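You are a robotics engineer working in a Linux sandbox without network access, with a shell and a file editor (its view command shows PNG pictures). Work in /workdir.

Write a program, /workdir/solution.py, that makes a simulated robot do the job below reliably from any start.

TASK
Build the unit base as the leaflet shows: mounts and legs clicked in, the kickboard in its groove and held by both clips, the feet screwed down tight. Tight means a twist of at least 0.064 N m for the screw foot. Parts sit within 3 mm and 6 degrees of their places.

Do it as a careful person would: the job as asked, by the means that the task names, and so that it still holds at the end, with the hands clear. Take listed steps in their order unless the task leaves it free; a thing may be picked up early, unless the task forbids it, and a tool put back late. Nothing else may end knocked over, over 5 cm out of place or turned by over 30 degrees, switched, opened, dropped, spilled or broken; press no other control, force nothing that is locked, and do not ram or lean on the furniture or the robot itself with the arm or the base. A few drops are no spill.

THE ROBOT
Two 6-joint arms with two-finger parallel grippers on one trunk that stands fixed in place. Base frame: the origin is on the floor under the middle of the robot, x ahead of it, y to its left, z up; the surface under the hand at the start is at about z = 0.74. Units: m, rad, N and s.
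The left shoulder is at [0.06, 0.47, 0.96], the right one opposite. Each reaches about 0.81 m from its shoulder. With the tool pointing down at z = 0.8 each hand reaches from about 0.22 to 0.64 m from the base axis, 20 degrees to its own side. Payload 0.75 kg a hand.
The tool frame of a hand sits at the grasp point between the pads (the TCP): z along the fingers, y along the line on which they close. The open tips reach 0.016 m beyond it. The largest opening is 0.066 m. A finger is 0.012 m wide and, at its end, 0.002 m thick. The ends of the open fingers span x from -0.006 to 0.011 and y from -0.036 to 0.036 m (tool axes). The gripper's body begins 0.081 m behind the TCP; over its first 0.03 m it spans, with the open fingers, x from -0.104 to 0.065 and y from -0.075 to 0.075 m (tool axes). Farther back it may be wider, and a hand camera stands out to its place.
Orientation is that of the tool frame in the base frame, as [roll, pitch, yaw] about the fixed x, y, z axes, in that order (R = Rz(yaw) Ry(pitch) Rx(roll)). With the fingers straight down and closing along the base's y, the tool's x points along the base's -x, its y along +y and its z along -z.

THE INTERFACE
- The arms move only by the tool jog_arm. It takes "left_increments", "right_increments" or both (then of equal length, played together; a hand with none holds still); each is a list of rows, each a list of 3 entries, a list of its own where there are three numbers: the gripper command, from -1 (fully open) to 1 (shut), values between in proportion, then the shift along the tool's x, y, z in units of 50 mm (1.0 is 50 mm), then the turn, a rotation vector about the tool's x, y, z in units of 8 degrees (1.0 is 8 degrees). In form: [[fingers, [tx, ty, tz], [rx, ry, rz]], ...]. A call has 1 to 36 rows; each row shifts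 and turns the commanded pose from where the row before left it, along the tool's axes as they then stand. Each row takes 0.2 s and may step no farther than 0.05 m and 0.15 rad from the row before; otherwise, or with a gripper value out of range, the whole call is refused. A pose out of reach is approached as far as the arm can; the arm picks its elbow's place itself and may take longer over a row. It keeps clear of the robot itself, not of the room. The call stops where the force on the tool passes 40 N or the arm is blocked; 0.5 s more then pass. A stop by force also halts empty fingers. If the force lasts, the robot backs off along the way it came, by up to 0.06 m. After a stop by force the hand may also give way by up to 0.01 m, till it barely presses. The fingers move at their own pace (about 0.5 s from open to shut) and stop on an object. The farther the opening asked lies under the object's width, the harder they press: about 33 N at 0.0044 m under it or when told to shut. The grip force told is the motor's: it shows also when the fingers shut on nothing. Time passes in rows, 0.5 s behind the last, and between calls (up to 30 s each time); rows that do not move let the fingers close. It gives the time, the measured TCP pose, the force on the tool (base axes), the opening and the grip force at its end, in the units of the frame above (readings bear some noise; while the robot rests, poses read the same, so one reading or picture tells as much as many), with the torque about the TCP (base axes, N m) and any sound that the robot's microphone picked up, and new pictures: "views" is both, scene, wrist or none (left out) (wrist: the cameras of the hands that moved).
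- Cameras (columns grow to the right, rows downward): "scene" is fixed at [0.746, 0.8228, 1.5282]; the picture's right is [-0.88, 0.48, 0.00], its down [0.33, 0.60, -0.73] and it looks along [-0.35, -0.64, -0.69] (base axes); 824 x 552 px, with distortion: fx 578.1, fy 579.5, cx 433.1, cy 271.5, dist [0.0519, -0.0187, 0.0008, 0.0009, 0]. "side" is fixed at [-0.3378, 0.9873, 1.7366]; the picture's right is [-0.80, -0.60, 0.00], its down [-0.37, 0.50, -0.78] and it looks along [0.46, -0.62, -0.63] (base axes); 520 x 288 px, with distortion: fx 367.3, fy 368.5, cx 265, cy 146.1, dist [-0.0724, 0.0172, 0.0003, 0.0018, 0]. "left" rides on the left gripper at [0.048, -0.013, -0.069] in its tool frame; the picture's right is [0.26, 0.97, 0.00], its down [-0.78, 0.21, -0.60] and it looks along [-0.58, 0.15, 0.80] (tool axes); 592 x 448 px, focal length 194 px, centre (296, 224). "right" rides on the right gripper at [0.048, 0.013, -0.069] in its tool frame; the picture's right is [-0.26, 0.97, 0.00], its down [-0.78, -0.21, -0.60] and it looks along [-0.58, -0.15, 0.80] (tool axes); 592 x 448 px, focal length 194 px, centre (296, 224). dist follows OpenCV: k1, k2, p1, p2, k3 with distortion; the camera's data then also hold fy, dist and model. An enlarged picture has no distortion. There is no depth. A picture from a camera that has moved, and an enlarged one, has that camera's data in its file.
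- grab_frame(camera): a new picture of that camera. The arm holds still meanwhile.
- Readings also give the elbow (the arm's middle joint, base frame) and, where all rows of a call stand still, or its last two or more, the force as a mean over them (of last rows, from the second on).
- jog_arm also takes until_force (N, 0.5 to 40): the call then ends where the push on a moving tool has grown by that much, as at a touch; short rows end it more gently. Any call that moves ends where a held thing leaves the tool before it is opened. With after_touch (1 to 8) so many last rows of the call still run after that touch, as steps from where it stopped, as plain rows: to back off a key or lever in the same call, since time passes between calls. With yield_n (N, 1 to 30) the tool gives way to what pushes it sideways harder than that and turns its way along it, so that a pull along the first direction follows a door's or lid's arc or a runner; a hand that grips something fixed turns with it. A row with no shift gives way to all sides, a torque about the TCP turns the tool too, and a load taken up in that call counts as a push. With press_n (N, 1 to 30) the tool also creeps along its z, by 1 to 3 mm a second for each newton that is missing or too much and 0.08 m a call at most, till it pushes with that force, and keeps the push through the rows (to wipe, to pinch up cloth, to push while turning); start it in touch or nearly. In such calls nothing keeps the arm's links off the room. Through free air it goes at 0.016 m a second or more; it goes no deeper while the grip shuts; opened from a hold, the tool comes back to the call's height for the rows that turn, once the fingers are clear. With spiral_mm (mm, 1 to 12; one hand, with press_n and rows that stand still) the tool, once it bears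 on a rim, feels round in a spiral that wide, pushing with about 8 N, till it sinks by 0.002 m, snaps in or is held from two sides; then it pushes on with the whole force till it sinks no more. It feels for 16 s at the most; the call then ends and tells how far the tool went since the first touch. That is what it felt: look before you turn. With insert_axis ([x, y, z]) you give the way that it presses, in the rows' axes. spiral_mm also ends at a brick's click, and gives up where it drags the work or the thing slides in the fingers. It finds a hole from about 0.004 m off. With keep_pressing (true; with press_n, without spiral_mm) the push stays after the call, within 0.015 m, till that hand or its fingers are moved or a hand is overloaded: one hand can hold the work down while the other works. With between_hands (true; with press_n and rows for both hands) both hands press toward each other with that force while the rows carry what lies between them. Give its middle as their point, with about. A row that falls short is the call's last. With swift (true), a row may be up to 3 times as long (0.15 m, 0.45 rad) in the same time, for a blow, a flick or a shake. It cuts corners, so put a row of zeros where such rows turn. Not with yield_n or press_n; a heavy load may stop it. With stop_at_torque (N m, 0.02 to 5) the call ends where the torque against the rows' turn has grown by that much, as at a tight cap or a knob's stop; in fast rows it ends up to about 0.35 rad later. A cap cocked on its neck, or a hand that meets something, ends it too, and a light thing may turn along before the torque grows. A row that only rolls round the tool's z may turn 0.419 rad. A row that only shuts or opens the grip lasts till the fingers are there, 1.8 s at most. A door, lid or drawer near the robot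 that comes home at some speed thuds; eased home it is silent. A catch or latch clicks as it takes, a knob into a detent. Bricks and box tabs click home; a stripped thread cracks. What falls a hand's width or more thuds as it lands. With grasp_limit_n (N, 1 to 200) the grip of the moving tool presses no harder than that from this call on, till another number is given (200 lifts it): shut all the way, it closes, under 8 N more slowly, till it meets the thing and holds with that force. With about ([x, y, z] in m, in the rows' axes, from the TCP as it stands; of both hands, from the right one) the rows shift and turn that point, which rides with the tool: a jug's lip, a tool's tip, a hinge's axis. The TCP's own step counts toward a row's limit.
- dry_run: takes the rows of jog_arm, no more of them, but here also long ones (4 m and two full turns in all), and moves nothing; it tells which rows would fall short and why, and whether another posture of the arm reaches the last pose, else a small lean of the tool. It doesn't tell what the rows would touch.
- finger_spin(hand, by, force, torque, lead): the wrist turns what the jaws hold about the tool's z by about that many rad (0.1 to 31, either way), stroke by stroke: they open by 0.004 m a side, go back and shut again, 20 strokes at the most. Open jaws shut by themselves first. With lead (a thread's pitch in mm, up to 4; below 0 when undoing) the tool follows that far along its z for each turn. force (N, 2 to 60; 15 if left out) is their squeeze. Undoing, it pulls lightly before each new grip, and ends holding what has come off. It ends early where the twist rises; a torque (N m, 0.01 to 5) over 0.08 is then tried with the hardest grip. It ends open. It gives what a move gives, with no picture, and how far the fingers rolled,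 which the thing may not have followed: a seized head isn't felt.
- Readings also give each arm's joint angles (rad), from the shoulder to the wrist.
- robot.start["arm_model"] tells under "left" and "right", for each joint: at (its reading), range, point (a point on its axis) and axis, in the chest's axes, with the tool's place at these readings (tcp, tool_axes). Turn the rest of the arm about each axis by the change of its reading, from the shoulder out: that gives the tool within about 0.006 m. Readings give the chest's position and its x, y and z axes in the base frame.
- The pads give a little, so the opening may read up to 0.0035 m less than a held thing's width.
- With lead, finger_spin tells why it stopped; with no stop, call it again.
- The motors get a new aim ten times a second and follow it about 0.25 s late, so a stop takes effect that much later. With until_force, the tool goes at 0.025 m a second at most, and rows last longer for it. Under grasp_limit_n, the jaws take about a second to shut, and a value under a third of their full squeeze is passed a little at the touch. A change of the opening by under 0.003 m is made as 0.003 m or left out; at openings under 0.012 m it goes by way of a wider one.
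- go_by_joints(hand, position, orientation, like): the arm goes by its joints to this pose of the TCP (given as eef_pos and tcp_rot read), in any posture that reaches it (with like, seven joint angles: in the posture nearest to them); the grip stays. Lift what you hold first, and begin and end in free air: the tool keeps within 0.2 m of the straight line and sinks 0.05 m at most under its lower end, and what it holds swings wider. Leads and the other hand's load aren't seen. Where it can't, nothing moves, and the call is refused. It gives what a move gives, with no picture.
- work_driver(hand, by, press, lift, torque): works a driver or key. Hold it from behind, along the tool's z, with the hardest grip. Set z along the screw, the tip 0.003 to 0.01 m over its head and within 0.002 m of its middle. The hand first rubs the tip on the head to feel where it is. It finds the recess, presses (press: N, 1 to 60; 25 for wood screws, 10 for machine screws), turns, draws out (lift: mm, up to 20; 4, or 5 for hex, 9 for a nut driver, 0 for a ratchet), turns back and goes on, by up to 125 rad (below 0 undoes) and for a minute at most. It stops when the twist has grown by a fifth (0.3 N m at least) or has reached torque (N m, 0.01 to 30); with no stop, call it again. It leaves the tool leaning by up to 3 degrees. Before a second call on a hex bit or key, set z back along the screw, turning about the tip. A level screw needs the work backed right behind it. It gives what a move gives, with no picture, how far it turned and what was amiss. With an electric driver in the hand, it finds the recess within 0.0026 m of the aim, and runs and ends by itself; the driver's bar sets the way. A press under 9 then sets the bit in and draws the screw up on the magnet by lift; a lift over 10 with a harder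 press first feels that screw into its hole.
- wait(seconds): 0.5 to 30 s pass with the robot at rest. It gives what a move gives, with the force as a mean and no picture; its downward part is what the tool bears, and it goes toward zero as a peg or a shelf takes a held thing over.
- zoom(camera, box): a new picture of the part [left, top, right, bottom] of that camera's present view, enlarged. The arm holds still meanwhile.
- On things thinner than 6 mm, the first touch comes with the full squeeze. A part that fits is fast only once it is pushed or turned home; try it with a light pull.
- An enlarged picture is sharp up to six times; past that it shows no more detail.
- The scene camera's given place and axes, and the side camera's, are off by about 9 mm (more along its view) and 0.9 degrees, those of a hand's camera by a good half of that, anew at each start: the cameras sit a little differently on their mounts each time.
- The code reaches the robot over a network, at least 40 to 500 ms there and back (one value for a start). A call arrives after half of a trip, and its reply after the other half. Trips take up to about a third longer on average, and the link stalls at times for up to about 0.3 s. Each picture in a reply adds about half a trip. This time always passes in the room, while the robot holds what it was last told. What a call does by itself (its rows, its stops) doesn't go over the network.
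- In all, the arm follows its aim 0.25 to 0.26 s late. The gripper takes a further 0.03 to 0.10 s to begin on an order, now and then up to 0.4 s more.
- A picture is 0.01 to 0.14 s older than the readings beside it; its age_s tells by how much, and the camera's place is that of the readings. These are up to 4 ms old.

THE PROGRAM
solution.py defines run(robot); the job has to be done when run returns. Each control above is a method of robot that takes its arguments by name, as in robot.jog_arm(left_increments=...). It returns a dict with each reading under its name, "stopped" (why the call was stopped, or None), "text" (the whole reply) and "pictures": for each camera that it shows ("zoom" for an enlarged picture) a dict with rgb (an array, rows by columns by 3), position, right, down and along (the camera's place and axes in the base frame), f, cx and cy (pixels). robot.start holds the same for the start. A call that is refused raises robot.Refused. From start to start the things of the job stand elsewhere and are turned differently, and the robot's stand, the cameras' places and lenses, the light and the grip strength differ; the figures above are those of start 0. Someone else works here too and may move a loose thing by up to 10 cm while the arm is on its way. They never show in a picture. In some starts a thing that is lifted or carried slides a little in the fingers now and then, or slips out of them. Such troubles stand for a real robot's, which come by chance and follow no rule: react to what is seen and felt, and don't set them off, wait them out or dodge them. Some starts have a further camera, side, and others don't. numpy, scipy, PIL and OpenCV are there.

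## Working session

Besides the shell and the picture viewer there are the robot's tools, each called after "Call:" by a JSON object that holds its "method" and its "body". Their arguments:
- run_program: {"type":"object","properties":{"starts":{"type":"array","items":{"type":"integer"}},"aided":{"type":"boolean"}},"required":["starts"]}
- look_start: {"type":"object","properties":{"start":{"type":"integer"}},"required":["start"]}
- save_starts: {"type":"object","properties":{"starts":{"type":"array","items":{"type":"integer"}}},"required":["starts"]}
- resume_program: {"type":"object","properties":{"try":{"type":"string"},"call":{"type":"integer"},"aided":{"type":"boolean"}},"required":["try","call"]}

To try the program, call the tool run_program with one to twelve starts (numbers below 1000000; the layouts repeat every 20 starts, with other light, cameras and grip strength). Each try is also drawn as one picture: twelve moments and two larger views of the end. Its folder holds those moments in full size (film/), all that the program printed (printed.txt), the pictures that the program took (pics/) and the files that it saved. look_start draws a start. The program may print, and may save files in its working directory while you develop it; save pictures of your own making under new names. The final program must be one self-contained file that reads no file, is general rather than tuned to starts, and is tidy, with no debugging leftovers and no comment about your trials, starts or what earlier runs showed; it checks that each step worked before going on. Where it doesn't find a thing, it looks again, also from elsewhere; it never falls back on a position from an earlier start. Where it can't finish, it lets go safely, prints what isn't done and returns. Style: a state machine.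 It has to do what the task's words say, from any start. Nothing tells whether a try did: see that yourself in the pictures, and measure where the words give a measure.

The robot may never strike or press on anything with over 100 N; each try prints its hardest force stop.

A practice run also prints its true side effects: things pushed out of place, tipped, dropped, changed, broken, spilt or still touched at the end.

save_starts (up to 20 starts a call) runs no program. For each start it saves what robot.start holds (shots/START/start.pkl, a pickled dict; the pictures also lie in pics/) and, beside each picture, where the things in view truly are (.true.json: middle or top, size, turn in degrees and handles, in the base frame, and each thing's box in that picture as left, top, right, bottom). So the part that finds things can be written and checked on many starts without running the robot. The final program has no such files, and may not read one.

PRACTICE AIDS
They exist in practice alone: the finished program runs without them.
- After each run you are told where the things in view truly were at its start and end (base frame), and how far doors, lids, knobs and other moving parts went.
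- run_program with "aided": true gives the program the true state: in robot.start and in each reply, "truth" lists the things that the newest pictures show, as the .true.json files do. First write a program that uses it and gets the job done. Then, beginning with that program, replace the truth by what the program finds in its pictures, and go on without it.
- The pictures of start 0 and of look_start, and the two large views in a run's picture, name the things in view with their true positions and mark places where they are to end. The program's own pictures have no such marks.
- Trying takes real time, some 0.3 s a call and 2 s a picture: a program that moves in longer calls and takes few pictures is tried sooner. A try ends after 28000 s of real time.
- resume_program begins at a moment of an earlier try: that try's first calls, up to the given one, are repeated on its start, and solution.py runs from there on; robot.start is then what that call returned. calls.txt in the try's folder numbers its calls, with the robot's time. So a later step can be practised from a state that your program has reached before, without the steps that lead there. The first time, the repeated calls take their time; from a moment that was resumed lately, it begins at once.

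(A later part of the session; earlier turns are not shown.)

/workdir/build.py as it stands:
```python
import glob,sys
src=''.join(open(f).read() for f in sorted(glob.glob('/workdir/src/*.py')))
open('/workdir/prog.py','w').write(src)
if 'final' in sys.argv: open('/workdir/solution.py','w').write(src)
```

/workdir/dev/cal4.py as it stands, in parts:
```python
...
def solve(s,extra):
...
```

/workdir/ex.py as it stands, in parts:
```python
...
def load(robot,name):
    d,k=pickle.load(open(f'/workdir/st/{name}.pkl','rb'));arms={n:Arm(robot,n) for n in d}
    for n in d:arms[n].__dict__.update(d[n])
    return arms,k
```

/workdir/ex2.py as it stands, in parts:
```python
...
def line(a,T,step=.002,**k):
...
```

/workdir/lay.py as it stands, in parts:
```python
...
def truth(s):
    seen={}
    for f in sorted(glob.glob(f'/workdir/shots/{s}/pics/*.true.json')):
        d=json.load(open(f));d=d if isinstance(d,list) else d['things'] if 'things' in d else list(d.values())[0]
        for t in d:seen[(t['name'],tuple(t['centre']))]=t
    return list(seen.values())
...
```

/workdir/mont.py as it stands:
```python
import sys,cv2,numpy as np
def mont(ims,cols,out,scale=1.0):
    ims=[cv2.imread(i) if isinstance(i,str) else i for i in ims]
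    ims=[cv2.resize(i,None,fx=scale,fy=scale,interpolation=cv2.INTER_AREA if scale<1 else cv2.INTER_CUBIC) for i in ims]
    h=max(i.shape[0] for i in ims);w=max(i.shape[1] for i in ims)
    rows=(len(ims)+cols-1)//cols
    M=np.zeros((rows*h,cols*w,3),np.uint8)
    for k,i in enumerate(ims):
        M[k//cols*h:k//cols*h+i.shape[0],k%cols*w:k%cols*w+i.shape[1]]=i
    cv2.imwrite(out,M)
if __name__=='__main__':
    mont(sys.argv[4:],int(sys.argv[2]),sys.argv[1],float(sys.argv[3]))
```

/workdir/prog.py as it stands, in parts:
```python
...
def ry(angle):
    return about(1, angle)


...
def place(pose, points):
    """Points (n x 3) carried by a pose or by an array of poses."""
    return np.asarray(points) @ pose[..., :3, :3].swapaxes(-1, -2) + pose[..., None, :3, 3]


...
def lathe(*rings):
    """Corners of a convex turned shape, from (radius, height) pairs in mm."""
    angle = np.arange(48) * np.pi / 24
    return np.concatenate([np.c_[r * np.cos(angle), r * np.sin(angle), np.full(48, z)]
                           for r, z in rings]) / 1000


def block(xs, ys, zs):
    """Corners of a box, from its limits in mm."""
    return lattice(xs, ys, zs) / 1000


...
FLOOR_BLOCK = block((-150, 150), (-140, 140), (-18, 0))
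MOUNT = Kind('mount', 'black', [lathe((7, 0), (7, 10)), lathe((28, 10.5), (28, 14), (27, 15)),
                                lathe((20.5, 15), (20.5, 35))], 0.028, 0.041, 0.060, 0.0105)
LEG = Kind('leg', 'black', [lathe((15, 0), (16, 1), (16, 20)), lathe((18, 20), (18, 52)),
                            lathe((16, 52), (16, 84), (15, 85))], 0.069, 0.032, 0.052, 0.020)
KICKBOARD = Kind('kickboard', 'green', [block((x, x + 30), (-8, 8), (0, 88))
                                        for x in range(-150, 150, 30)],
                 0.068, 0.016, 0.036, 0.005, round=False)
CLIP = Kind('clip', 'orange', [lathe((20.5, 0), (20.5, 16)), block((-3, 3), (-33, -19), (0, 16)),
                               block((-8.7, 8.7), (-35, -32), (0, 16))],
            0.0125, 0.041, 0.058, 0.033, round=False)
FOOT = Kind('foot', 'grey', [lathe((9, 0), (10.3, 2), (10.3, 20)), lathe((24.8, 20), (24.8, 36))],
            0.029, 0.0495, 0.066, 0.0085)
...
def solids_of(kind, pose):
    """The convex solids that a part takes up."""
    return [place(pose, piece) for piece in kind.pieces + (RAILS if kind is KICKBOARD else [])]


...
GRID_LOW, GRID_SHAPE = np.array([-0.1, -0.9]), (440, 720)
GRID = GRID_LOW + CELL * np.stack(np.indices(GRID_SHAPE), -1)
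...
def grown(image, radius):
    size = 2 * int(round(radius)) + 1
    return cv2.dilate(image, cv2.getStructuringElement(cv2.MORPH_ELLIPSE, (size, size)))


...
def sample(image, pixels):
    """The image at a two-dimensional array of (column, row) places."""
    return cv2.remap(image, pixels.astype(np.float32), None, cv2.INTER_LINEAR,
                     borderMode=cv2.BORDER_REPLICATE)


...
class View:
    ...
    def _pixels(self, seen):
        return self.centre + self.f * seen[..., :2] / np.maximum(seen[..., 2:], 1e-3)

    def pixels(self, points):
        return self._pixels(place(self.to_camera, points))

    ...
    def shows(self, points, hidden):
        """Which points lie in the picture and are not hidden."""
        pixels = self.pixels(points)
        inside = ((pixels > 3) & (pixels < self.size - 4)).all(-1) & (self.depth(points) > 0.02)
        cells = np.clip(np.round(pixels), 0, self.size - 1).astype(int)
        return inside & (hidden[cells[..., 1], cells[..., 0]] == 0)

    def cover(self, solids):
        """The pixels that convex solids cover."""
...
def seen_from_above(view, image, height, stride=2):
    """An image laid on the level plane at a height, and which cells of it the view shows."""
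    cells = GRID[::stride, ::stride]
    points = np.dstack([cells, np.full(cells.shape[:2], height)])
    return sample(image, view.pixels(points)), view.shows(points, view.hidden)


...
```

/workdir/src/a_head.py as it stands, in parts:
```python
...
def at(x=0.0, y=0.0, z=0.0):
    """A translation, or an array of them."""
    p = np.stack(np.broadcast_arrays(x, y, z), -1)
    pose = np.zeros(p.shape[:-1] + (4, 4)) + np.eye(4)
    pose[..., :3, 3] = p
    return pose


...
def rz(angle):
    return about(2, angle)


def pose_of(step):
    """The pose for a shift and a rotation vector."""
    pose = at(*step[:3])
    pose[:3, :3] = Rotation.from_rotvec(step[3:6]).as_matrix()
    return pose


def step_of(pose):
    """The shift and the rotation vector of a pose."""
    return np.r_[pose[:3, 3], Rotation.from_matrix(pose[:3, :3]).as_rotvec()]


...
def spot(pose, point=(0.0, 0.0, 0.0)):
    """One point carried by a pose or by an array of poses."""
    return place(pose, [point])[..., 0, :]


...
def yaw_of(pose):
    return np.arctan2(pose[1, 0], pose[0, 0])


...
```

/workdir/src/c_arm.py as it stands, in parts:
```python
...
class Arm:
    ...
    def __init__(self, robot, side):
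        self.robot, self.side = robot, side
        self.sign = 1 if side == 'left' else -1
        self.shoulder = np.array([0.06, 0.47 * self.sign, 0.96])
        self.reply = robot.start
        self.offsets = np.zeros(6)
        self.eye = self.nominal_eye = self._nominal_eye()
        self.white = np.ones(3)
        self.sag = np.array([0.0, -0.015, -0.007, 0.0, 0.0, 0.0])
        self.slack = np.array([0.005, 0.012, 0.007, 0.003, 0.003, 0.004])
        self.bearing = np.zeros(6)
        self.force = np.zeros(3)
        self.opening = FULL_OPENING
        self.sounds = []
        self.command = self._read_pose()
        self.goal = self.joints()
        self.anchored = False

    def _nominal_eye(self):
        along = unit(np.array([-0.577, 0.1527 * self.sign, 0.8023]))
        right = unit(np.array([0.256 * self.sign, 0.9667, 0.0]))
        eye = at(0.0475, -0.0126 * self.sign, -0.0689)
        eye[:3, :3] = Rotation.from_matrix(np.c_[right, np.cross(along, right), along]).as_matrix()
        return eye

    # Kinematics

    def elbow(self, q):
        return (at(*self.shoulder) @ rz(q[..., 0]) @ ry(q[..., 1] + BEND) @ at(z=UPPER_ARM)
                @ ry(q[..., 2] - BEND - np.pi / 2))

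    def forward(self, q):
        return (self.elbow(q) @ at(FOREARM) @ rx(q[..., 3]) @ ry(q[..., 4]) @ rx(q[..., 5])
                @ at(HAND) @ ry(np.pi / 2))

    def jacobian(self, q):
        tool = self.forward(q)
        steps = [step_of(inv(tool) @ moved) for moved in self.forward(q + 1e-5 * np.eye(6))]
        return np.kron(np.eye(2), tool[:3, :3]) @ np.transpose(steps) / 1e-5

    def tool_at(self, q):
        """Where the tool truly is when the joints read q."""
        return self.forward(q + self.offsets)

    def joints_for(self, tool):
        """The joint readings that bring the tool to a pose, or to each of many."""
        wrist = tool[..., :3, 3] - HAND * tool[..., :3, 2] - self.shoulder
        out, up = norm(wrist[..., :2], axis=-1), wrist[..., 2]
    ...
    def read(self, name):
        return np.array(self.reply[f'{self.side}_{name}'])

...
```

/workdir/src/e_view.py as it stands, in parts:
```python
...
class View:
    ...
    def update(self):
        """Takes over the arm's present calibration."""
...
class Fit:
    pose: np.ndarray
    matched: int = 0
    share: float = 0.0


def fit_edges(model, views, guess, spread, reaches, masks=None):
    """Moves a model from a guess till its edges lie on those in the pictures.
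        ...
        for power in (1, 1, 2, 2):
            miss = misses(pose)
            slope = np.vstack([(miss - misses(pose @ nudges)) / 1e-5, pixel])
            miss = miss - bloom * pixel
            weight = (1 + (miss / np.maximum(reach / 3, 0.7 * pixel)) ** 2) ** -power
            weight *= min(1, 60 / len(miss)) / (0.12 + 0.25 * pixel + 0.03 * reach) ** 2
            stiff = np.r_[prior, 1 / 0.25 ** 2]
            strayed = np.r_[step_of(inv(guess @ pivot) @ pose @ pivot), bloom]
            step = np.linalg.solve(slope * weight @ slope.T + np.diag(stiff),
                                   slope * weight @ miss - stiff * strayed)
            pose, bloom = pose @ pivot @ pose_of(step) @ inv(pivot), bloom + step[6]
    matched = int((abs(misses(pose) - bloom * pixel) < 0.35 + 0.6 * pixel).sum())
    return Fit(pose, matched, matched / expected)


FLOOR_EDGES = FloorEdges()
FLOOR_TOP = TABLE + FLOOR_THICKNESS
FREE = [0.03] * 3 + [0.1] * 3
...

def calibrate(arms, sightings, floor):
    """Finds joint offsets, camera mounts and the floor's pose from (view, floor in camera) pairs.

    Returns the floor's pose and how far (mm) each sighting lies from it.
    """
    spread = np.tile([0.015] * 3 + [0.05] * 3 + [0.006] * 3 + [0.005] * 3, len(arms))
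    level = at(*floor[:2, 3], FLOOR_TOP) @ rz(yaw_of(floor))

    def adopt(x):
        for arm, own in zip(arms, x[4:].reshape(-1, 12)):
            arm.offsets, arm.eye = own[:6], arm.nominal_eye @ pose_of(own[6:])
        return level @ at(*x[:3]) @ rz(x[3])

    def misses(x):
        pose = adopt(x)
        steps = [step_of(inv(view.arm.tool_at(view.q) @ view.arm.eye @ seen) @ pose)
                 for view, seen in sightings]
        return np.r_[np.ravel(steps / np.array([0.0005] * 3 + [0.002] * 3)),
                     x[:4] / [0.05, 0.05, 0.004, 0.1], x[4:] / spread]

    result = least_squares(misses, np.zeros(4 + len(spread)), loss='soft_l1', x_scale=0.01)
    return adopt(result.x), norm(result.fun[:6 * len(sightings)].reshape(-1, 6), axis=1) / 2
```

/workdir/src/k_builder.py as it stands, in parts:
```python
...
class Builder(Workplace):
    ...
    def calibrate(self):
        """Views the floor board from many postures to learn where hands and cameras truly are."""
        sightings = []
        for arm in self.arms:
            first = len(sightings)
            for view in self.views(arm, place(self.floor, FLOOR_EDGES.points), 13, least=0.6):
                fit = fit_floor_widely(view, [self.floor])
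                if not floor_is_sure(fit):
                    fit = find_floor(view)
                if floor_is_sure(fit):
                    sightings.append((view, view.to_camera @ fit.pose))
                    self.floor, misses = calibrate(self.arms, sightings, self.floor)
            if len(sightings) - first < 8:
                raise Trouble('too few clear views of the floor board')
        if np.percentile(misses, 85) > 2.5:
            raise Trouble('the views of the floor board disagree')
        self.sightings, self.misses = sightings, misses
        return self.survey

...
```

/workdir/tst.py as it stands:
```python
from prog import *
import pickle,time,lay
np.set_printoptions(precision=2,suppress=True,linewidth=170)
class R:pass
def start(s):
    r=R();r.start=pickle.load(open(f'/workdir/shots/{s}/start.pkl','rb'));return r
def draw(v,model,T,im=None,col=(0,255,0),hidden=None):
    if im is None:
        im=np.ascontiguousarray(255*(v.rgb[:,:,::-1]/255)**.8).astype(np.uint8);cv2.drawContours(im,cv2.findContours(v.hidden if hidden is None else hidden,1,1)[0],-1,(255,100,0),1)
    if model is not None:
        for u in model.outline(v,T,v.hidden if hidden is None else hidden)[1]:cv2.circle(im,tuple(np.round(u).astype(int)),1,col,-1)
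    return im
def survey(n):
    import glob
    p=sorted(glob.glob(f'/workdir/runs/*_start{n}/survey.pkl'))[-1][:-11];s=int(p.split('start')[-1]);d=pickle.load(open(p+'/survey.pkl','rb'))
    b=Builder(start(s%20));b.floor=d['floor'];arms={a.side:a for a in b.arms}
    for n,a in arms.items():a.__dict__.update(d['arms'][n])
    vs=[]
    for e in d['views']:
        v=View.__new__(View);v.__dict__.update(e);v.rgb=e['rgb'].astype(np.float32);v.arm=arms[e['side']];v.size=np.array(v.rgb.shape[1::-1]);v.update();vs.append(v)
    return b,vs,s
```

```bash
cd /workdir
python3 - <<'E'
import re
p='src/c_arm.py';s=open(p).read()
s=s.replace("""        self.offsets = np.zeros(6)
""","""        self.offsets, self.stand = np.zeros(6), np.eye(4)
""")
s=s.replace("""        return self.forward(q + self.offsets)

    def joints_for(self, tool):
        \"\"\"The joint readings that bring the tool to a pose, or to each of many.\"\"\"
""","""        return self.stand @ self.forward(q + self.offsets)

    def joints_for(self, tool):
        \"\"\"The joint readings that bring the tool to a pose, or to each of many.\"\"\"
        tool = inv(self.stand) @ tool
""")
s=s.replace("""    # Kinematics
""","""    # Kinematics

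    def adopt(self, errors):
        \"\"\"Takes on errors of the joint readings, of the camera's mount and of the arm's stand.\"\"\"
        self.offsets, self.eye = errors[:6], self.nominal_eye @ pose_of(errors[6:12])
        self.stand = at(*self.shoulder) @ pose_of(errors[12:]) @ at(*-self.shoulder)
""")
open(p,'w').write(s)
p='src/a_head.py';s=open(p).read()
s=s.replace('''    """The shift and the rotation vector of a pose."""
    return np.r_[pose[:3, 3], Rotation.from_matrix(pose[:3, :3]).as_rotvec()]''','''    """The shift and the rotation vector of a pose, or of each in a row of poses."""
    return np.concatenate([pose[..., :3, 3], Rotation.from_matrix(pose[..., :3, :3]).as_rotvec()], -1)''')
open(p,'w').write(s)
p='src/e_view.py';s=open(p).read()
s=s.replace("""    matched: int = 0
    share: float = 0.0
""","""    matched: int = 0
    share: float = 0.0
    doubt: np.ndarray = None  # covariance of the pose, in the model's axes
""")
s=s.replace("""            step = np.linalg.solve(slope * weight @ slope.T + np.diag(stiff),
                                   slope * weight @ miss - stiff * strayed)
""","""            doubt = inv(slope * weight @ slope.T + np.diag(stiff))
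            step = doubt @ (slope * weight @ miss - stiff * strayed)
""")
s=s.replace("return Fit(pose, matched, matched / expected)","return Fit(pose, matched, matched / expected, doubt[:6, :6])")
i=s.index('def calibrate(')
s=s[:i]+'''def calibrate(arms, sightings, floor):
    """Finds each arm's errors and the floor's pose from (view, floor in camera, doubt) triples.

    Returns the floor's pose and how far (mm) each sighting lies from it.
    """
    spread = np.r_[0.05, 0.05, 0.002, 0.1,
                   np.tile(np.repeat([0.015, 0.05, 0.006, 0.005, 0.003, 0.005], 3), len(arms))]
    level = at(*floor[:2, 3], FLOOR_TOP) @ rz(yaw_of(floor))
    least_doubt = np.diag(np.repeat([0.0002, 0.0005], 3) ** 2)
    weights = np.array([inv(np.linalg.cholesky(doubt + least_doubt)) for *_, doubt in sightings])

    def adopt(x):
        for arm, errors in zip(arms, (x * spread)[4:].reshape(len(arms), -1)):
            arm.adopt(errors)
        return level @ at(*(x * spread)[:3]) @ rz(x[3] * spread[3])

    def misses(x):
        pose = adopt(x)
        return step_of(inv([view.arm.tool_at(view.q) @ view.arm.eye @ seen
                            for view, seen, _ in sightings]) @ pose)

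    def weighted(x):
        miss = (weights @ misses(x)[..., None])[..., 0]
        return np.r_[np.ravel(miss / (1 + (miss ** 2).sum(1, keepdims=True) / 9) ** 0.35), x]

    x = least_squares(weighted, np.zeros(len(spread)), method='lm', ftol=1e-4).x
    return adopt(x), 1000 * norm(misses(x) * [1, 1, 1, 0.15, 0.15, 0.15], axis=1)
'''
open(p,'w').write(s)
p='src/k_builder.py';s=open(p).read()
s=s.replace("sightings.append((view, view.to_camera @ fit.pose))","sightings.append((view, view.to_camera @ fit.pose, fit.doubt))")
open(p,'w').write(s)
E
python3 build.py; export OMP_NUM_THREADS=1 OPENBLAS_NUM_THREADS=1
cat > dev/cal6.py <<'E'
import sys; sys.path.insert(0,'/workdir')
from tst import *
import glob
for s in [0,101,102,106,109,110,111,112,113,114,118,119]:
    b,vs,_=survey(s)
    S=[]
    for v in vs:
        if v.seen is None: continue
        f=fit_edges(FLOOR_EDGES,[v],v.camera@v.seen,FREE,(6,4,3))
        S.append((v,v.to_camera@f.pose,f.doubt))
    old=[a.eye for a in b.arms]
    t0=time.time();fl,m=calibrate(b.arms,S,b.floor)
    t=[t for t in lay.truth(s%20) if t['name']=='unit floor'][0]
    print(s,'%.1fs'%(time.time()-t0),np.percentile(m,[50,85,100]),(spot(fl)-t['centre']-0.009*Z)*1e3,'%.1f'%(np.degrees(yaw_of(fl))-t['yaw']),'eye change',*[(spot(a.eye)-spot(o))*1e3 for a,o in zip(b.arms,old)])
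    p=sorted(glob.glob(f'/workdir/runs/*_start{s}/survey.pkl'))[-1];d=pickle.load(open(p,'rb'))
    d['floor']=fl
    for a in b.arms:d['arms'][a.side].update(offsets=a.offsets,eye=a.eye,stand=a.stand)
    pickle.dump(d,open(p,'wb'))
E
python3 dev/cal6.py
```

```text
0 1.0s [0.33 0.8  1.57] [ 1.02 -1.13  0.07] -0.1 eye change [ 0.44 -0.16  0.12] [-0.07  0.1   1.29]
101 1.0s [ 0.32  0.68 12.18] [ 6.91 -0.89 -0.63] -0.5 eye change [ 0.25  0.32 -0.3 ] [ 0.66  0.   -0.86]
102 1.0s [0.44 0.73 6.42] [ 0.72  0.25 -0.16] 0.1 eye change [-0.46  0.02  1.54] [-0.62  1.17  0.35]
106 0.9s [ 0.44  0.84 12.25] [-1.11 -0.5  -0.36] 0.1 eye change [-0.21 -0.08  0.95] [0.03 0.2  0.09]
109 0.9s [0.41 0.91 1.3 ] [1.18 2.17 0.01] 0.5 eye change [0.02 0.41 0.51] [ 0.24  0.34 -0.2 ]
110 1.0s [0.37 0.51 0.68] [-3.68  1.44 -0.2 ] 0.6 eye change [ 0.19 -0.2  -0.09] [ 0.15 -0.62  0.27]
111 1.0s [0.31 0.49 0.87] [ 2.47 -5.09 -0.21] -0.8 eye change [ 0.14 -0.19  0.21] [ 0.14  0.05 -0.03]
112 1.0s [ 0.39  0.61 10.47] [-0.69  2.4  -0.28] 0.7 eye change [ 0.19  0.21 -1.35] [ 1.17 -0.33 -1.64]
113 0.9s [0.33 0.48 3.19] [ 2.23 -1.67  0.24] -0.5 eye change [0.05 0.24 0.05] [ 0.28  0.13 -0.93]
114 0.8s [0.31 0.52 0.92] [-1.28  1.9  -0.37] 0.3 eye change [-0.01 -0.2   0.15] [-0.32  0.04  0.7 ]
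118 1.3s [0.44 0.92 1.29] [-7.04 -3.75 -0.71] -0.3 eye change [ 0.22  0.79 -0.01] [ 0.61 -0.59 -0.74]
119 0.9s [0.42 0.55 0.65] [-1.77  1.16 -0.33] -0.2 eye change [ 0.   -0.71  0.45] [-0.25 -0.03  1.23]
```

```bash
cd /workdir; export OMP_NUM_THREADS=1 OPENBLAS_NUM_THREADS=1
cat > dev/tip.py <<'E'
import sys; sys.path.insert(0,'/workdir')
from tst import *
from mont import mont
ims=[]
for s in [0,101,102,106,109,110,111,112,113,114,118,119]:
    b,vs,_=survey(s)
    for a in b.arms:
        V=[v for v in vs if v.arm is a];m=np.percentile([v.rgb for v in V],85,axis=0).astype(np.float32);v=V[0]
        for side in (1,-1):
            # rectify on the finger's inner face plane, in tool coordinates
            xs,zs=np.meshgrid(np.linspace(-0.012,0.018,150),np.linspace(0.025,-0.005,150))
            P=np.dstack([xs,np.full_like(xs,side*v.width/2),zs])
            im=sample(m,v._pixels(place(inv(a.eye),P)))[:,:,::-1].astype(np.uint8).copy()
            cv2.line(im,(50,47),(100,47),(0,0,255),1);cv2.line(im,(75,40),(75,54),(0,0,255),1)
            ims.append(im)
mont(ims,8,'v/a.png')
E
python3 dev/tip.py
```

```text
(no output)
```

View /workdir/v/a.png

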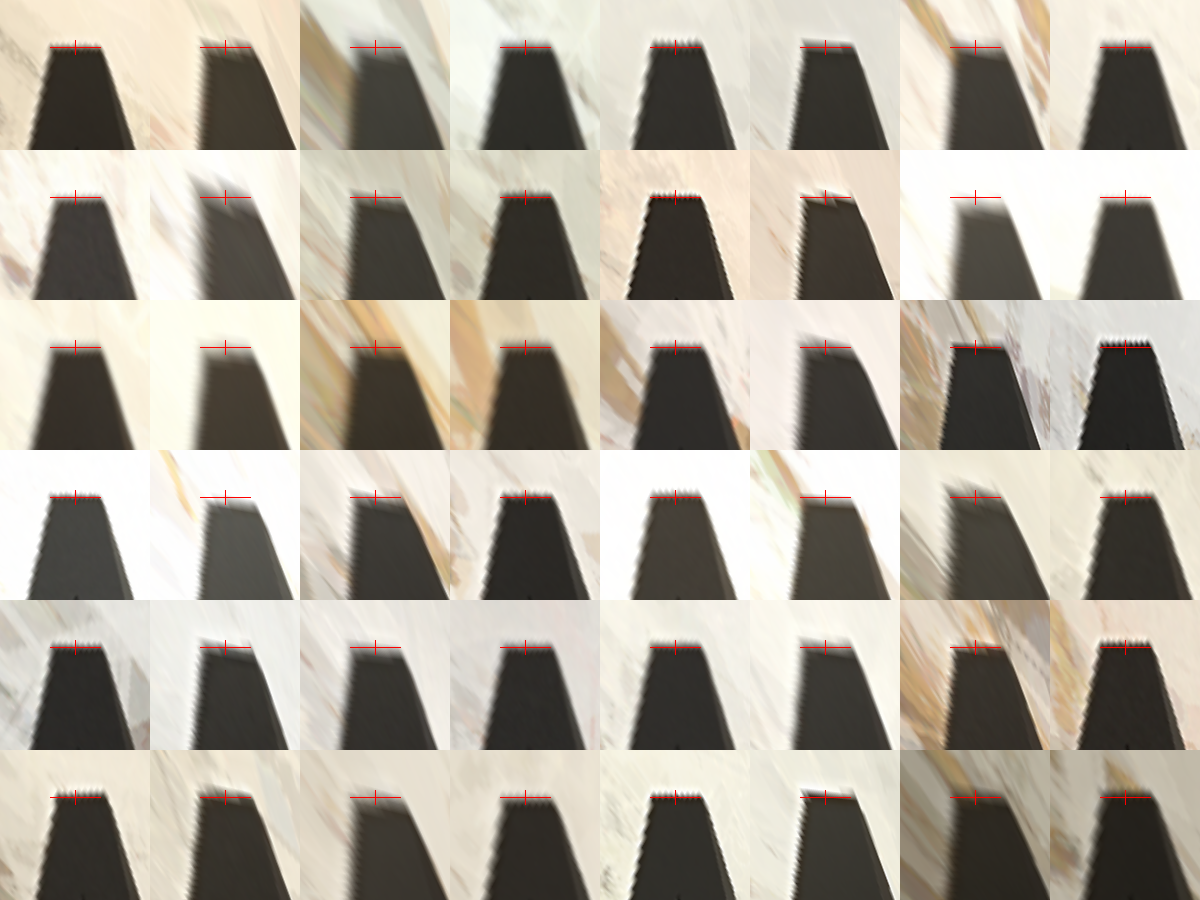

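```bash
cd /workdir; export OMP_NUM_THREADS=1 OPENBLAS_NUM_THREADS=1
cat > dev/mos.py <<'E'
import sys; sys.path.insert(0,'/workdir')
from tst import *
from mont import mont
import warnings;warnings.simplefilter('ignore')
ims=[]
for s in [0,101,102,106,109,110,111,112,113,114,118,119]:
    b,vs,_=survey(s)
    L=[]
    for v in vs[-20:]+vs[:26:2]:
        im,sh=seen_from_above(v,v.rgb,0.7565,1);sh&=norm(np.dstack([GRID,np.full(GRID_SHAPE,.74)])-spot(v.camera),axis=2)<0.5
        im=im.copy();im[~sh]=np.nan;L.append(im[90:400,80:680])
    m=np.nan_to_num(np.nanmedian(L,0))
    ims.append(m[::-1,::-1,::-1].astype(np.uint8))
mont(ims,3,'v/a.png')
E
time python3 dev/mos.py
```

```text
real	0m27.370s
user	0m26.103s
sys	0m1.889s
```

View /workdir/v/a.png

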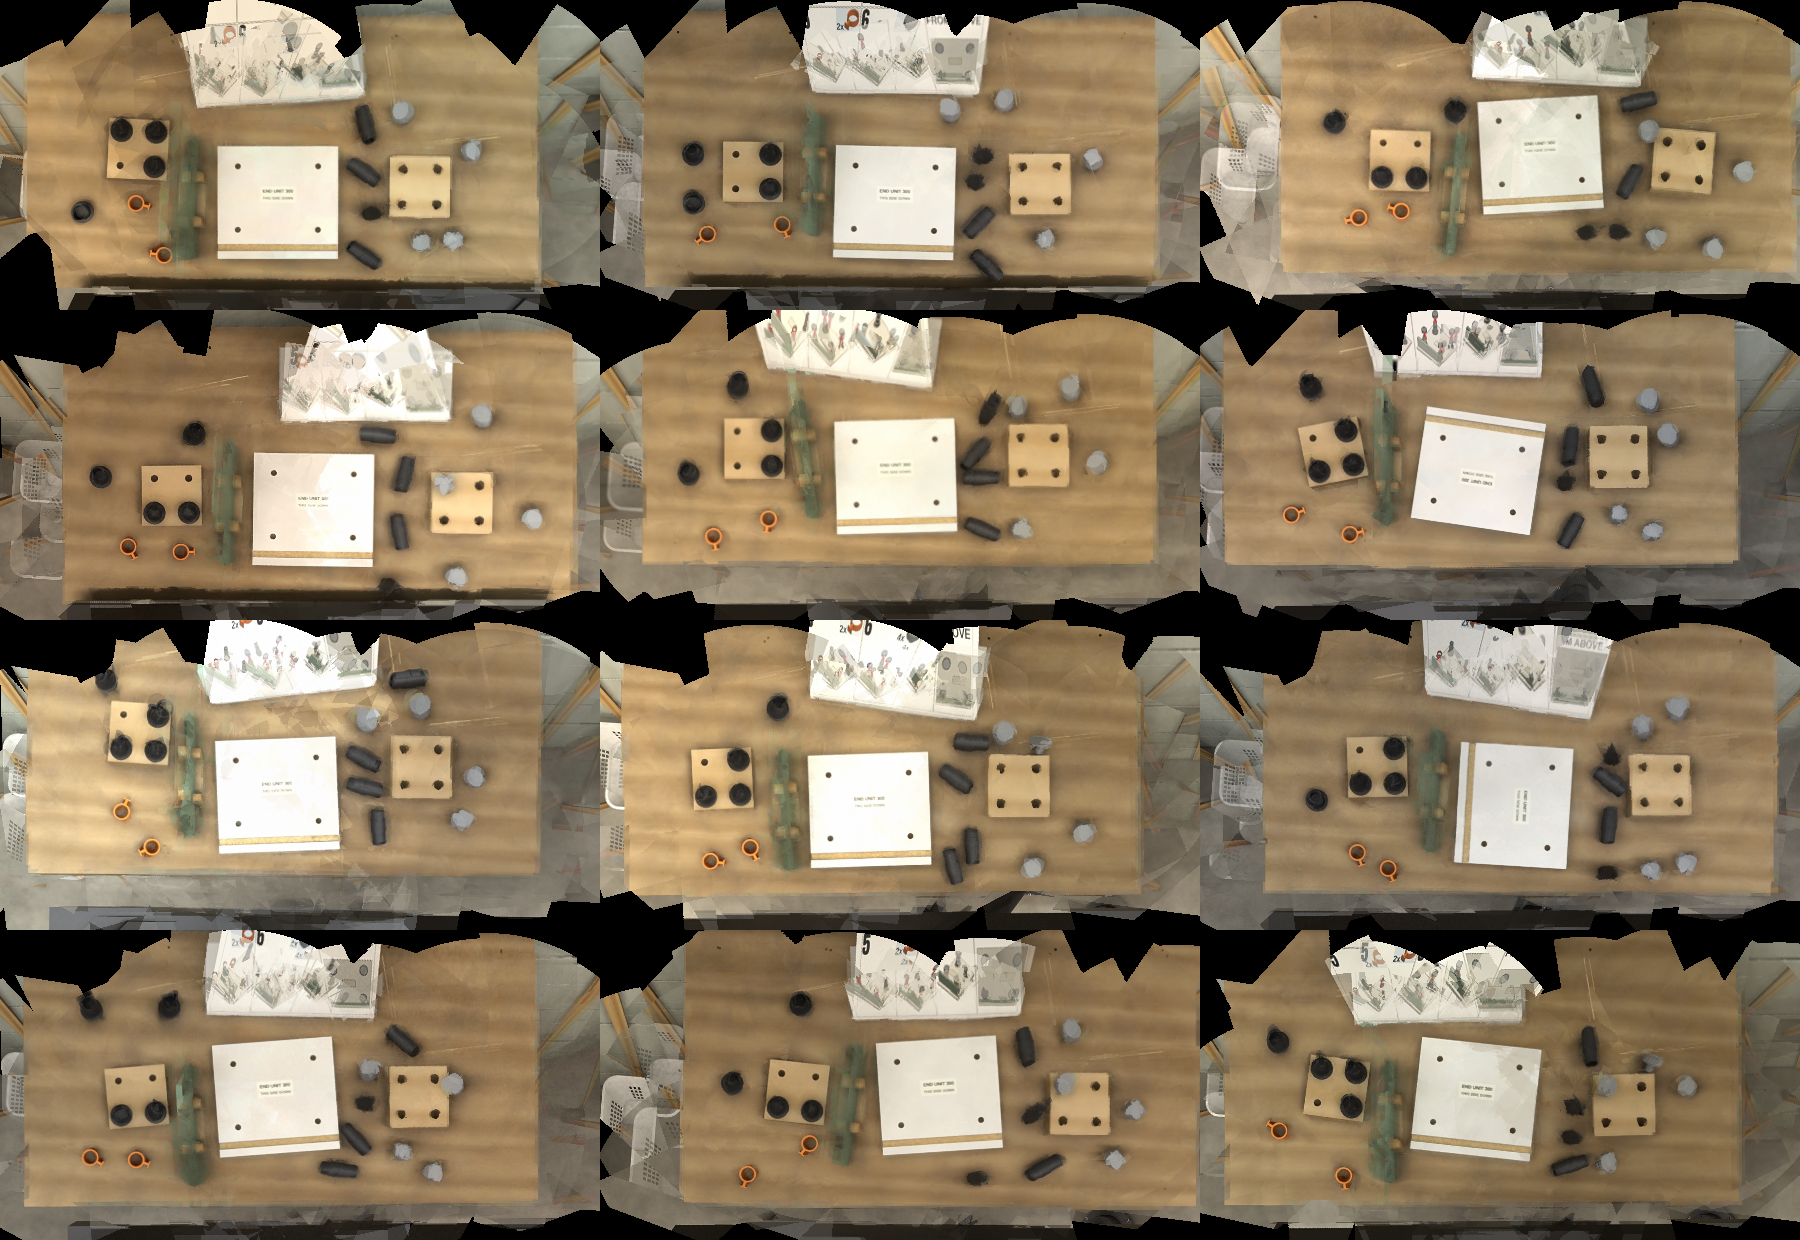

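```bash
cd /workdir; export OMP_NUM_THREADS=1 OPENBLAS_NUM_THREADS=1
cat >> tst.py <<'E'
KN={'leg mount':MOUNT,'unit leg':LEG,'kickboard':KICKBOARD,'kickboard clip':CLIP,'screw foot':FOOT}
ALL=[0,101,102,106,109,110,111,112,113,114,118,119]
def true_parts(s,floor=None):
    T=lay.truth(s%20);f=[t for t in T if t['name']=='unit floor'][0];out=[]
    F=at(*f['centre'][:2],FLOOR_TOP)@rz(np.radians(f['yaw']));C=np.eye(4) if floor is None else floor@inv(F)
    for t in T:
        k=KN.get(t['name'])
        if k is None: continue
        P=at(*t['centre'])@rz(np.radians(t['yaw']))
        if k is LEG and t['tilt']>45:P=P@ry(-np.pi/2)
        if k is CLIP:P=P@at(y=0.0073)
        if k is KICKBOARD:P=P@at(y=-0.004)
        out.append((k,C@P@at(*-k.middle),t['tilt']))
    return out
E
cat > dev/col.py <<'E'
import sys; sys.path.insert(0,'/workdir')
from tst import *
rows=[]
for s in ALL:
    b,vs,_=survey(s);P=true_parts(s,b.floor)
    for i,v in enumerate(vs):
        L=np.log(cv2.GaussianBlur(v.rgb,(0,0),0.8)+8)
        cov=[v.cover(solids_of(k,p)) for k,p,t in P];allc=np.sum(cov,0);fl=v.cover([place(b.floor,FLOOR_BLOCK)])
        tb=v.cover([np.array([(x,y,.74) for x in(x0,x0+.08) for y in(y0,y0+.1)]) for x0 in np.arange(.27,.6,.08) for y0 in np.arange(-.55,.6,.1)])
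        w=(tb>0)&(grown(np.uint8((allc>0)|(fl>0)),3)==0)&(v.hidden==0)
        if w.sum()<3000: continue
        wood=np.median(L[w],0);d={'wood':L[w][::150]}
        for (k,p,t),c in zip(P,cov):
            if k is FOOT and t>5: continue
            if k is CLIP: c=c-v.cover([place(p,lathe((17,0),(17,16)))])*0
            m=(cv2.erode(c,np.ones((5,5)))>0)&(allc==1)&(v.hidden==0)
            if m.sum()>20 and norm(spot(p)-spot(v.camera))<0.4:d[k.name]=np.r_[d.get(k.name,np.zeros((0,3))),L[m][::12]]
        m=(cv2.erode(fl,np.ones((9,9)))>0)&(allc==0)&(v.hidden==0)
        if m.sum()>20:d['floor']=L[m][::150]
        rows.append((s,v.arm.side,i,wood,d,np.median(L[430:,0:60].reshape(-1,3),0)))
pickle.dump(rows,open('dev/col.pkl','wb'))
for s in ALL:
  for side in('left','right'):
    W=np.array([r[3] for r in rows if r[0]==s and r[1]==side]);m=np.median(W,0)
    print(s,side,np.exp(m).round(),'sd',W[:,0].std().round(2),(W[:,0]-W[:,2]).std().round(3),'warm %.2f rg %.2f'%(m[0]-m[2],m[0]-m[1]))
E
time python3 dev/col.py; cat plot.py | head -30; python3 -c "import matplotlib"
```

```text
0 left [160. 129.  89.] sd 0.13 0.01 warm 0.58 rg 0.21
0 right [168. 145. 106.] sd 0.09 0.008 warm 0.46 rg 0.15
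101 left [149. 125.  91.] sd 0.08 0.005 warm 0.49 rg 0.17
101 right [166. 138. 101.] sd 0.07 0.013 warm 0.49 rg 0.18
102 left [171. 140. 103.] sd 0.11 0.023 warm 0.51 rg 0.20
102 right [144. 122.  87.] sd 0.12 0.009 warm 0.50 rg 0.17
106 left [154. 123.  86.] sd 0.08 0.011 warm 0.58 rg 0.23
106 right [190. 158. 117.] sd 0.05 0.012 warm 0.49 rg 0.18
109 left [187. 153. 107.] sd 0.06 0.007 warm 0.56 rg 0.20
109 right [173. 141.  96.] sd 0.06 0.008 warm 0.59 rg 0.21
110 left [163. 136. 102.] sd 0.06 0.008 warm 0.47 rg 0.18
110 right [156. 134. 102.] sd 0.06 0.009 warm 0.42 rg 0.15
111 left [220. 190. 145.] sd 0.06 0.007 warm 0.42 rg 0.14
111 right [166. 139. 105.] sd 0.06 0.011 warm 0.46 rg 0.18
112 left [199. 165. 118.] sd 0.08 0.008 warm 0.52 rg 0.18
112 right [157. 131.  95.] sd 0.05 0.008 warm 0.51 rg 0.18
113 left [150. 128.  97.] sd 0.07 0.009 warm 0.44 rg 0.16
113 right [157. 133. 100.] sd 0.05 0.007 warm 0.45 rg 0.17
114 left [157. 132.  98.] sd 0.05 0.005 warm 0.48 rg 0.18
114 right [154. 125.  91.] sd 0.06 0.009 warm 0.53 rg 0.21
118 left [155. 127.  91.] sd 0.06 0.012 warm 0.53 rg 0.20
118 right [152. 125.  91.] sd 0.04 0.008 warm 0.51 rg 0.20
119 left [154. 130.  94.] sd 0.05 0.006 warm 0.50 rg 0.17
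119 right [132. 109.  77.] sd 0.07 0.008 warm 0.54 rg 0.19
import numpy as np,cv2
def plot(series,w=900,h=170,title=''):
    im=np.full((h,w,3),255,np.uint8);lo=min(np.min(s) for s in series);hi=max(np.max(s) for s in series)+1e-9
    for s,c in zip(series,[(0,0,0),(0,0,220),(220,0,0),(0,150,0),(0,150,200),(200,0,200)]):
        P=np.c_[np.linspace(5,w-5,len(s)),h-5-(np.array(s)-lo)/(hi-lo)*(h-10)];cv2.polylines(im,[(P*16).astype(np.int32)],False,c,1,cv2.LINE_AA,4)
    cv2.putText(im,f'{title} {lo:.1f}..{hi:.1f}',(5,12),0,.45,(0,0,0));cv2.line(im,(0,h-1),(w,h-1),(150,150,150));return im
real	0m9.383s
user	0m8.728s
sys	0m0.638s
Traceback (most recent call last):
  File "<string>", line 1, in <module>
    import matplotlib
ModuleNotFoundError: No module named 'matplotlib'
```

```bash
cd /workdir; cat > dev/col2.py <<'E'
import pickle,numpy as np,cv2
rows=pickle.load(open('dev/col.pkl','rb'))
W={}
for r in rows:W.setdefault(r[:2],[]).append(r[3])
W={k:np.median(v,0) for k,v in W.items()}
im=np.full((900,1800,3),255,np.uint8)
cols={'wood':(60,140,190),'floor':(255,150,255),'mount':(0,0,0),'leg':(120,0,0),'foot':(220,160,0),'clip':(0,60,255),'kickboard':(0,170,0)}
S={}
for r in rows:
    for n,L in r[4].items():
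        d=L-W[r[:2]];S.setdefault(n,[]).append(np.c_[d[:,0]-d[:,2],d[:,0],d[:,0]-d[:,1]])
for n,c in cols.items():
    A=np.concatenate(S[n]);A=A[np.random.permutation(len(A))[:9000]]
    print(n,len(A),'warm',np.percentile(A[:,0],[1,10,50,90,99]).round(2),'bright',np.percentile(A[:,1],[1,10,50,90,99]).round(2),'rg',np.percentile(A[:,2],[1,10,50,90,99]).round(2))
    for w,b,g in A:
        cv2.circle(im,(int(450+w*450),int(250-b*280)),1,c,-1);cv2.circle(im,(int(1350+w*450),int(500-g*900)),1,c,-1)
for k in np.arange(-1,1.01,.2):
    for o in(450,1350):cv2.line(im,(int(o+k*450),0),(int(o+k*450),900),(200,200,200));cv2.putText(im,'%.1f'%k,(int(o+k*450),890),0,.4,(0,0,0))
for k in np.arange(-2,1,.5):cv2.putText(im,'%.1f'%k,(0,int(250-k*280)),0,.5,(0,0,0));cv2.line(im,(0,int(250-k*280)),(900,int(250-k*280)),(200,200,200))
for k in np.arange(-.4,.5,.1):cv2.putText(im,'%.1f'%k,(905,int(500-k*900)),0,.5,(0,0,0));cv2.line(im,(900,int(500-k*900)),(1800,int(500-k*900)),(200,200,200))
cv2.imwrite('v/a.png',im)
E
python3 dev/col2.py
```

```text
wood 9000 warm [-0.37 -0.05 -0.01  0.03  0.11] bright [-0.69 -0.27  0.01  0.19  0.37] rg [-0.14 -0.02 -0.    0.01  0.04]
floor 9000 warm [-0.55 -0.49 -0.41 -0.35  0.03] bright [-0.26  0.19  0.4   0.5   0.54] rg [-0.2  -0.18 -0.16 -0.14 -0.01]
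mount 9000 warm [-0.5  -0.47 -0.43 -0.29 -0.11] bright [-2.29 -1.78 -1.2  -0.74 -0.41] rg [-0.2  -0.17 -0.15 -0.09 -0.03]
leg 9000 warm [-0.47 -0.45 -0.42 -0.23 -0.06] bright [-2.3  -1.37 -0.95 -0.57 -0.36] rg [-0.18 -0.16 -0.14 -0.07 -0.  ]
foot 9000 warm [-0.49 -0.48 -0.47 -0.39 -0.2 ] bright [-0.68 -0.35  0.03  0.14  0.23] rg [-0.19 -0.18 -0.18 -0.14 -0.07]
clip 9000 warm [-0.07 -0.03  0.5   1.25  1.55] bright [-1.03 -0.67 -0.31  0.32  0.46] rg [-0.    0.02  0.25  0.49  0.63]
kickboard 9000 warm [-0.45 -0.43 -0.35 -0.26 -0.  ] bright [-1.49 -0.7  -0.32  0.01  0.17] rg [-0.31 -0.3  -0.26 -0.18 -0.02]
```

View /workdir/v/a.png

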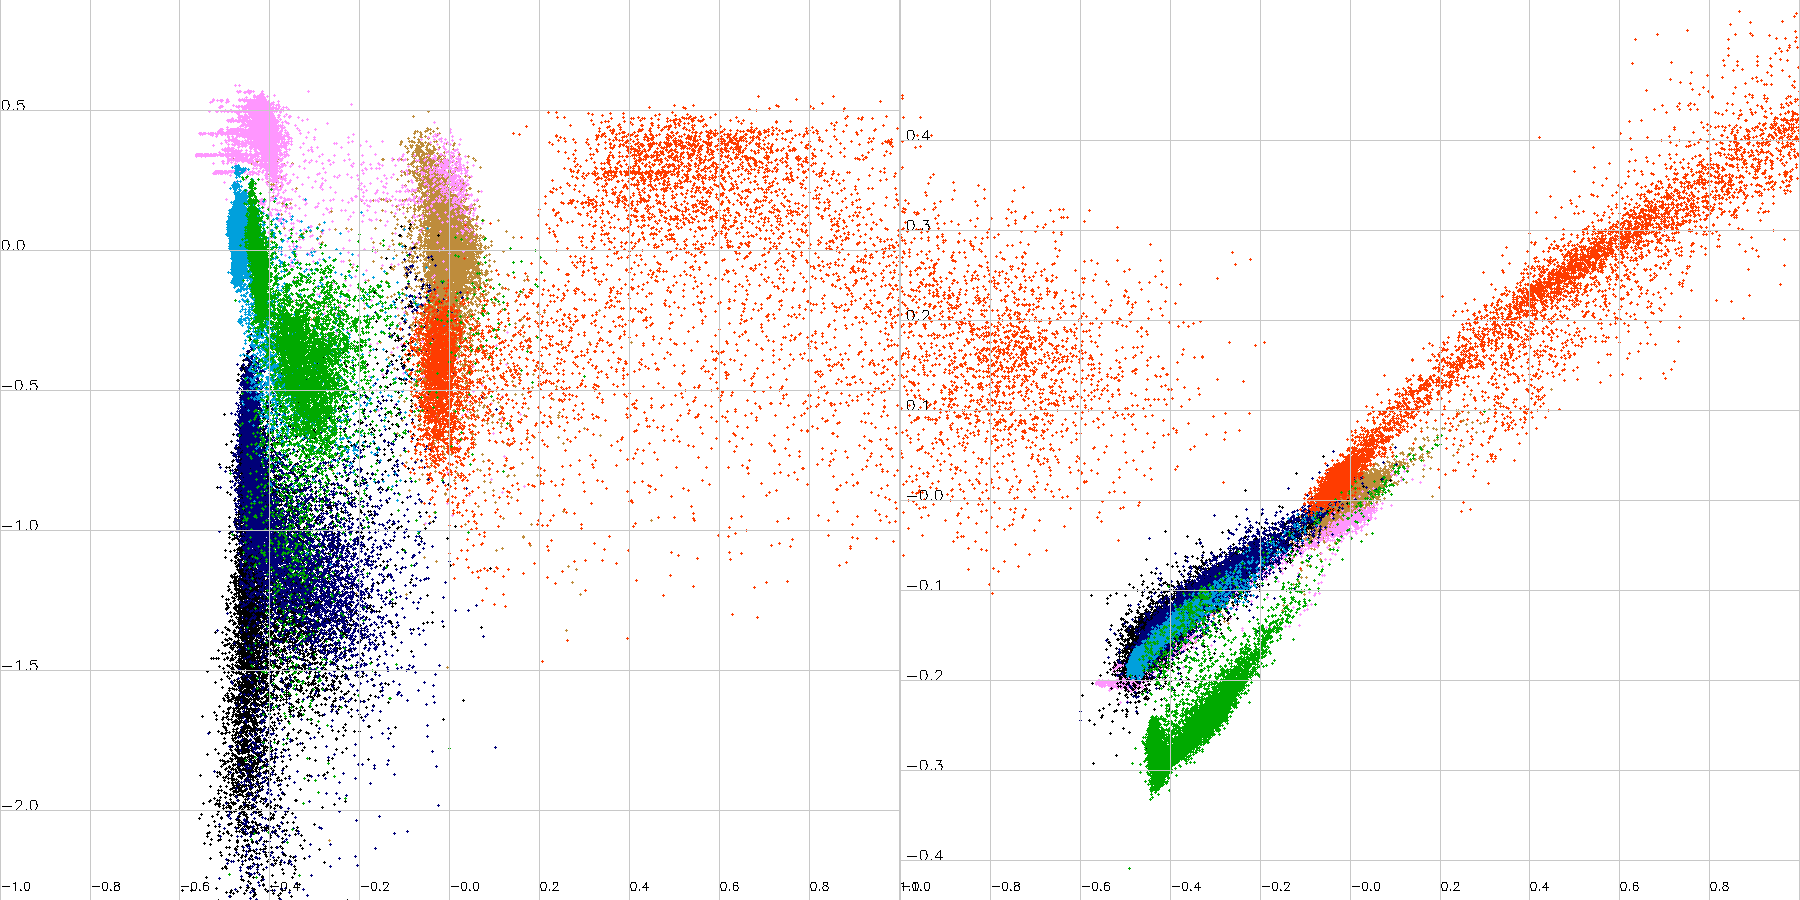

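```bash
cd /workdir; export OMP_NUM_THREADS=1 OPENBLAS_NUM_THREADS=1
cat > dev/stand.py <<'E'
import sys; sys.path.insert(0,'/workdir')
from tst import *
from mont import mont
b,vs,_=survey(112);P=true_parts(112,b.floor);K=[p for k,p,t in P if k is KICKBOARD][0]
ims=[]
for v in vs:
    if v.shows(place(K,[(0,0.02,0.01),(0.05,0.02,0.01),(-0.05,0.02,0.01)]),v.hidden).all() and norm(spot(v.camera)-spot(K))<0.36:
        u=v.pixels(spot(K)[None])[0];k=4
        M=np.array([[k,0,300-k*u[0]],[0,k,220-k*u[1]]])
        im=cv2.warpAffine(v.rgb[:,:,::-1],M,(600,440),flags=cv2.INTER_CUBIC).clip(0,255).astype(np.uint8)
        B=block((-60,60),(-30,30),(-5,25));U=v.pixels(place(K,B))@M[:,:2].T+M[:,2]
        for i in range(8):
            for j in range(i):
                if bin(i^j).count('1')==1:cv2.line(im,tuple(U[i].astype(int)),tuple(U[j].astype(int)),(255,0,0),1)
        ims.append(im)
mont(ims[:6],3,'v/a.png')
for s in range(20):print(s,[(t['name'][-4:],t['tilt'],round(t['centre'][2]*1e3)) for t in lay.truth(s) if t['tilt'] not in(0,90)],len(lay.truth(s)),end='; ')
E
python3 dev/stand.py
```

```text
0 [] 16; 1 [] 16; 2 [('foot', 10, 759)] 16; 3 [] 16; 4 [] 16; 5 [] 16; 6 [] 16; 7 [] 16; 8 [] 16; 9 [] 16; 10 [] 16; 11 [] 16; 12 [('foot', 52, 758)] 16; 13 [] 16; 14 [('foot', 11, 759)] 16; 15 [] 16; 16 [] 16; 17 [] 16; 18 [] 16; 19 [('foot', 52, 758)] 16; 
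```

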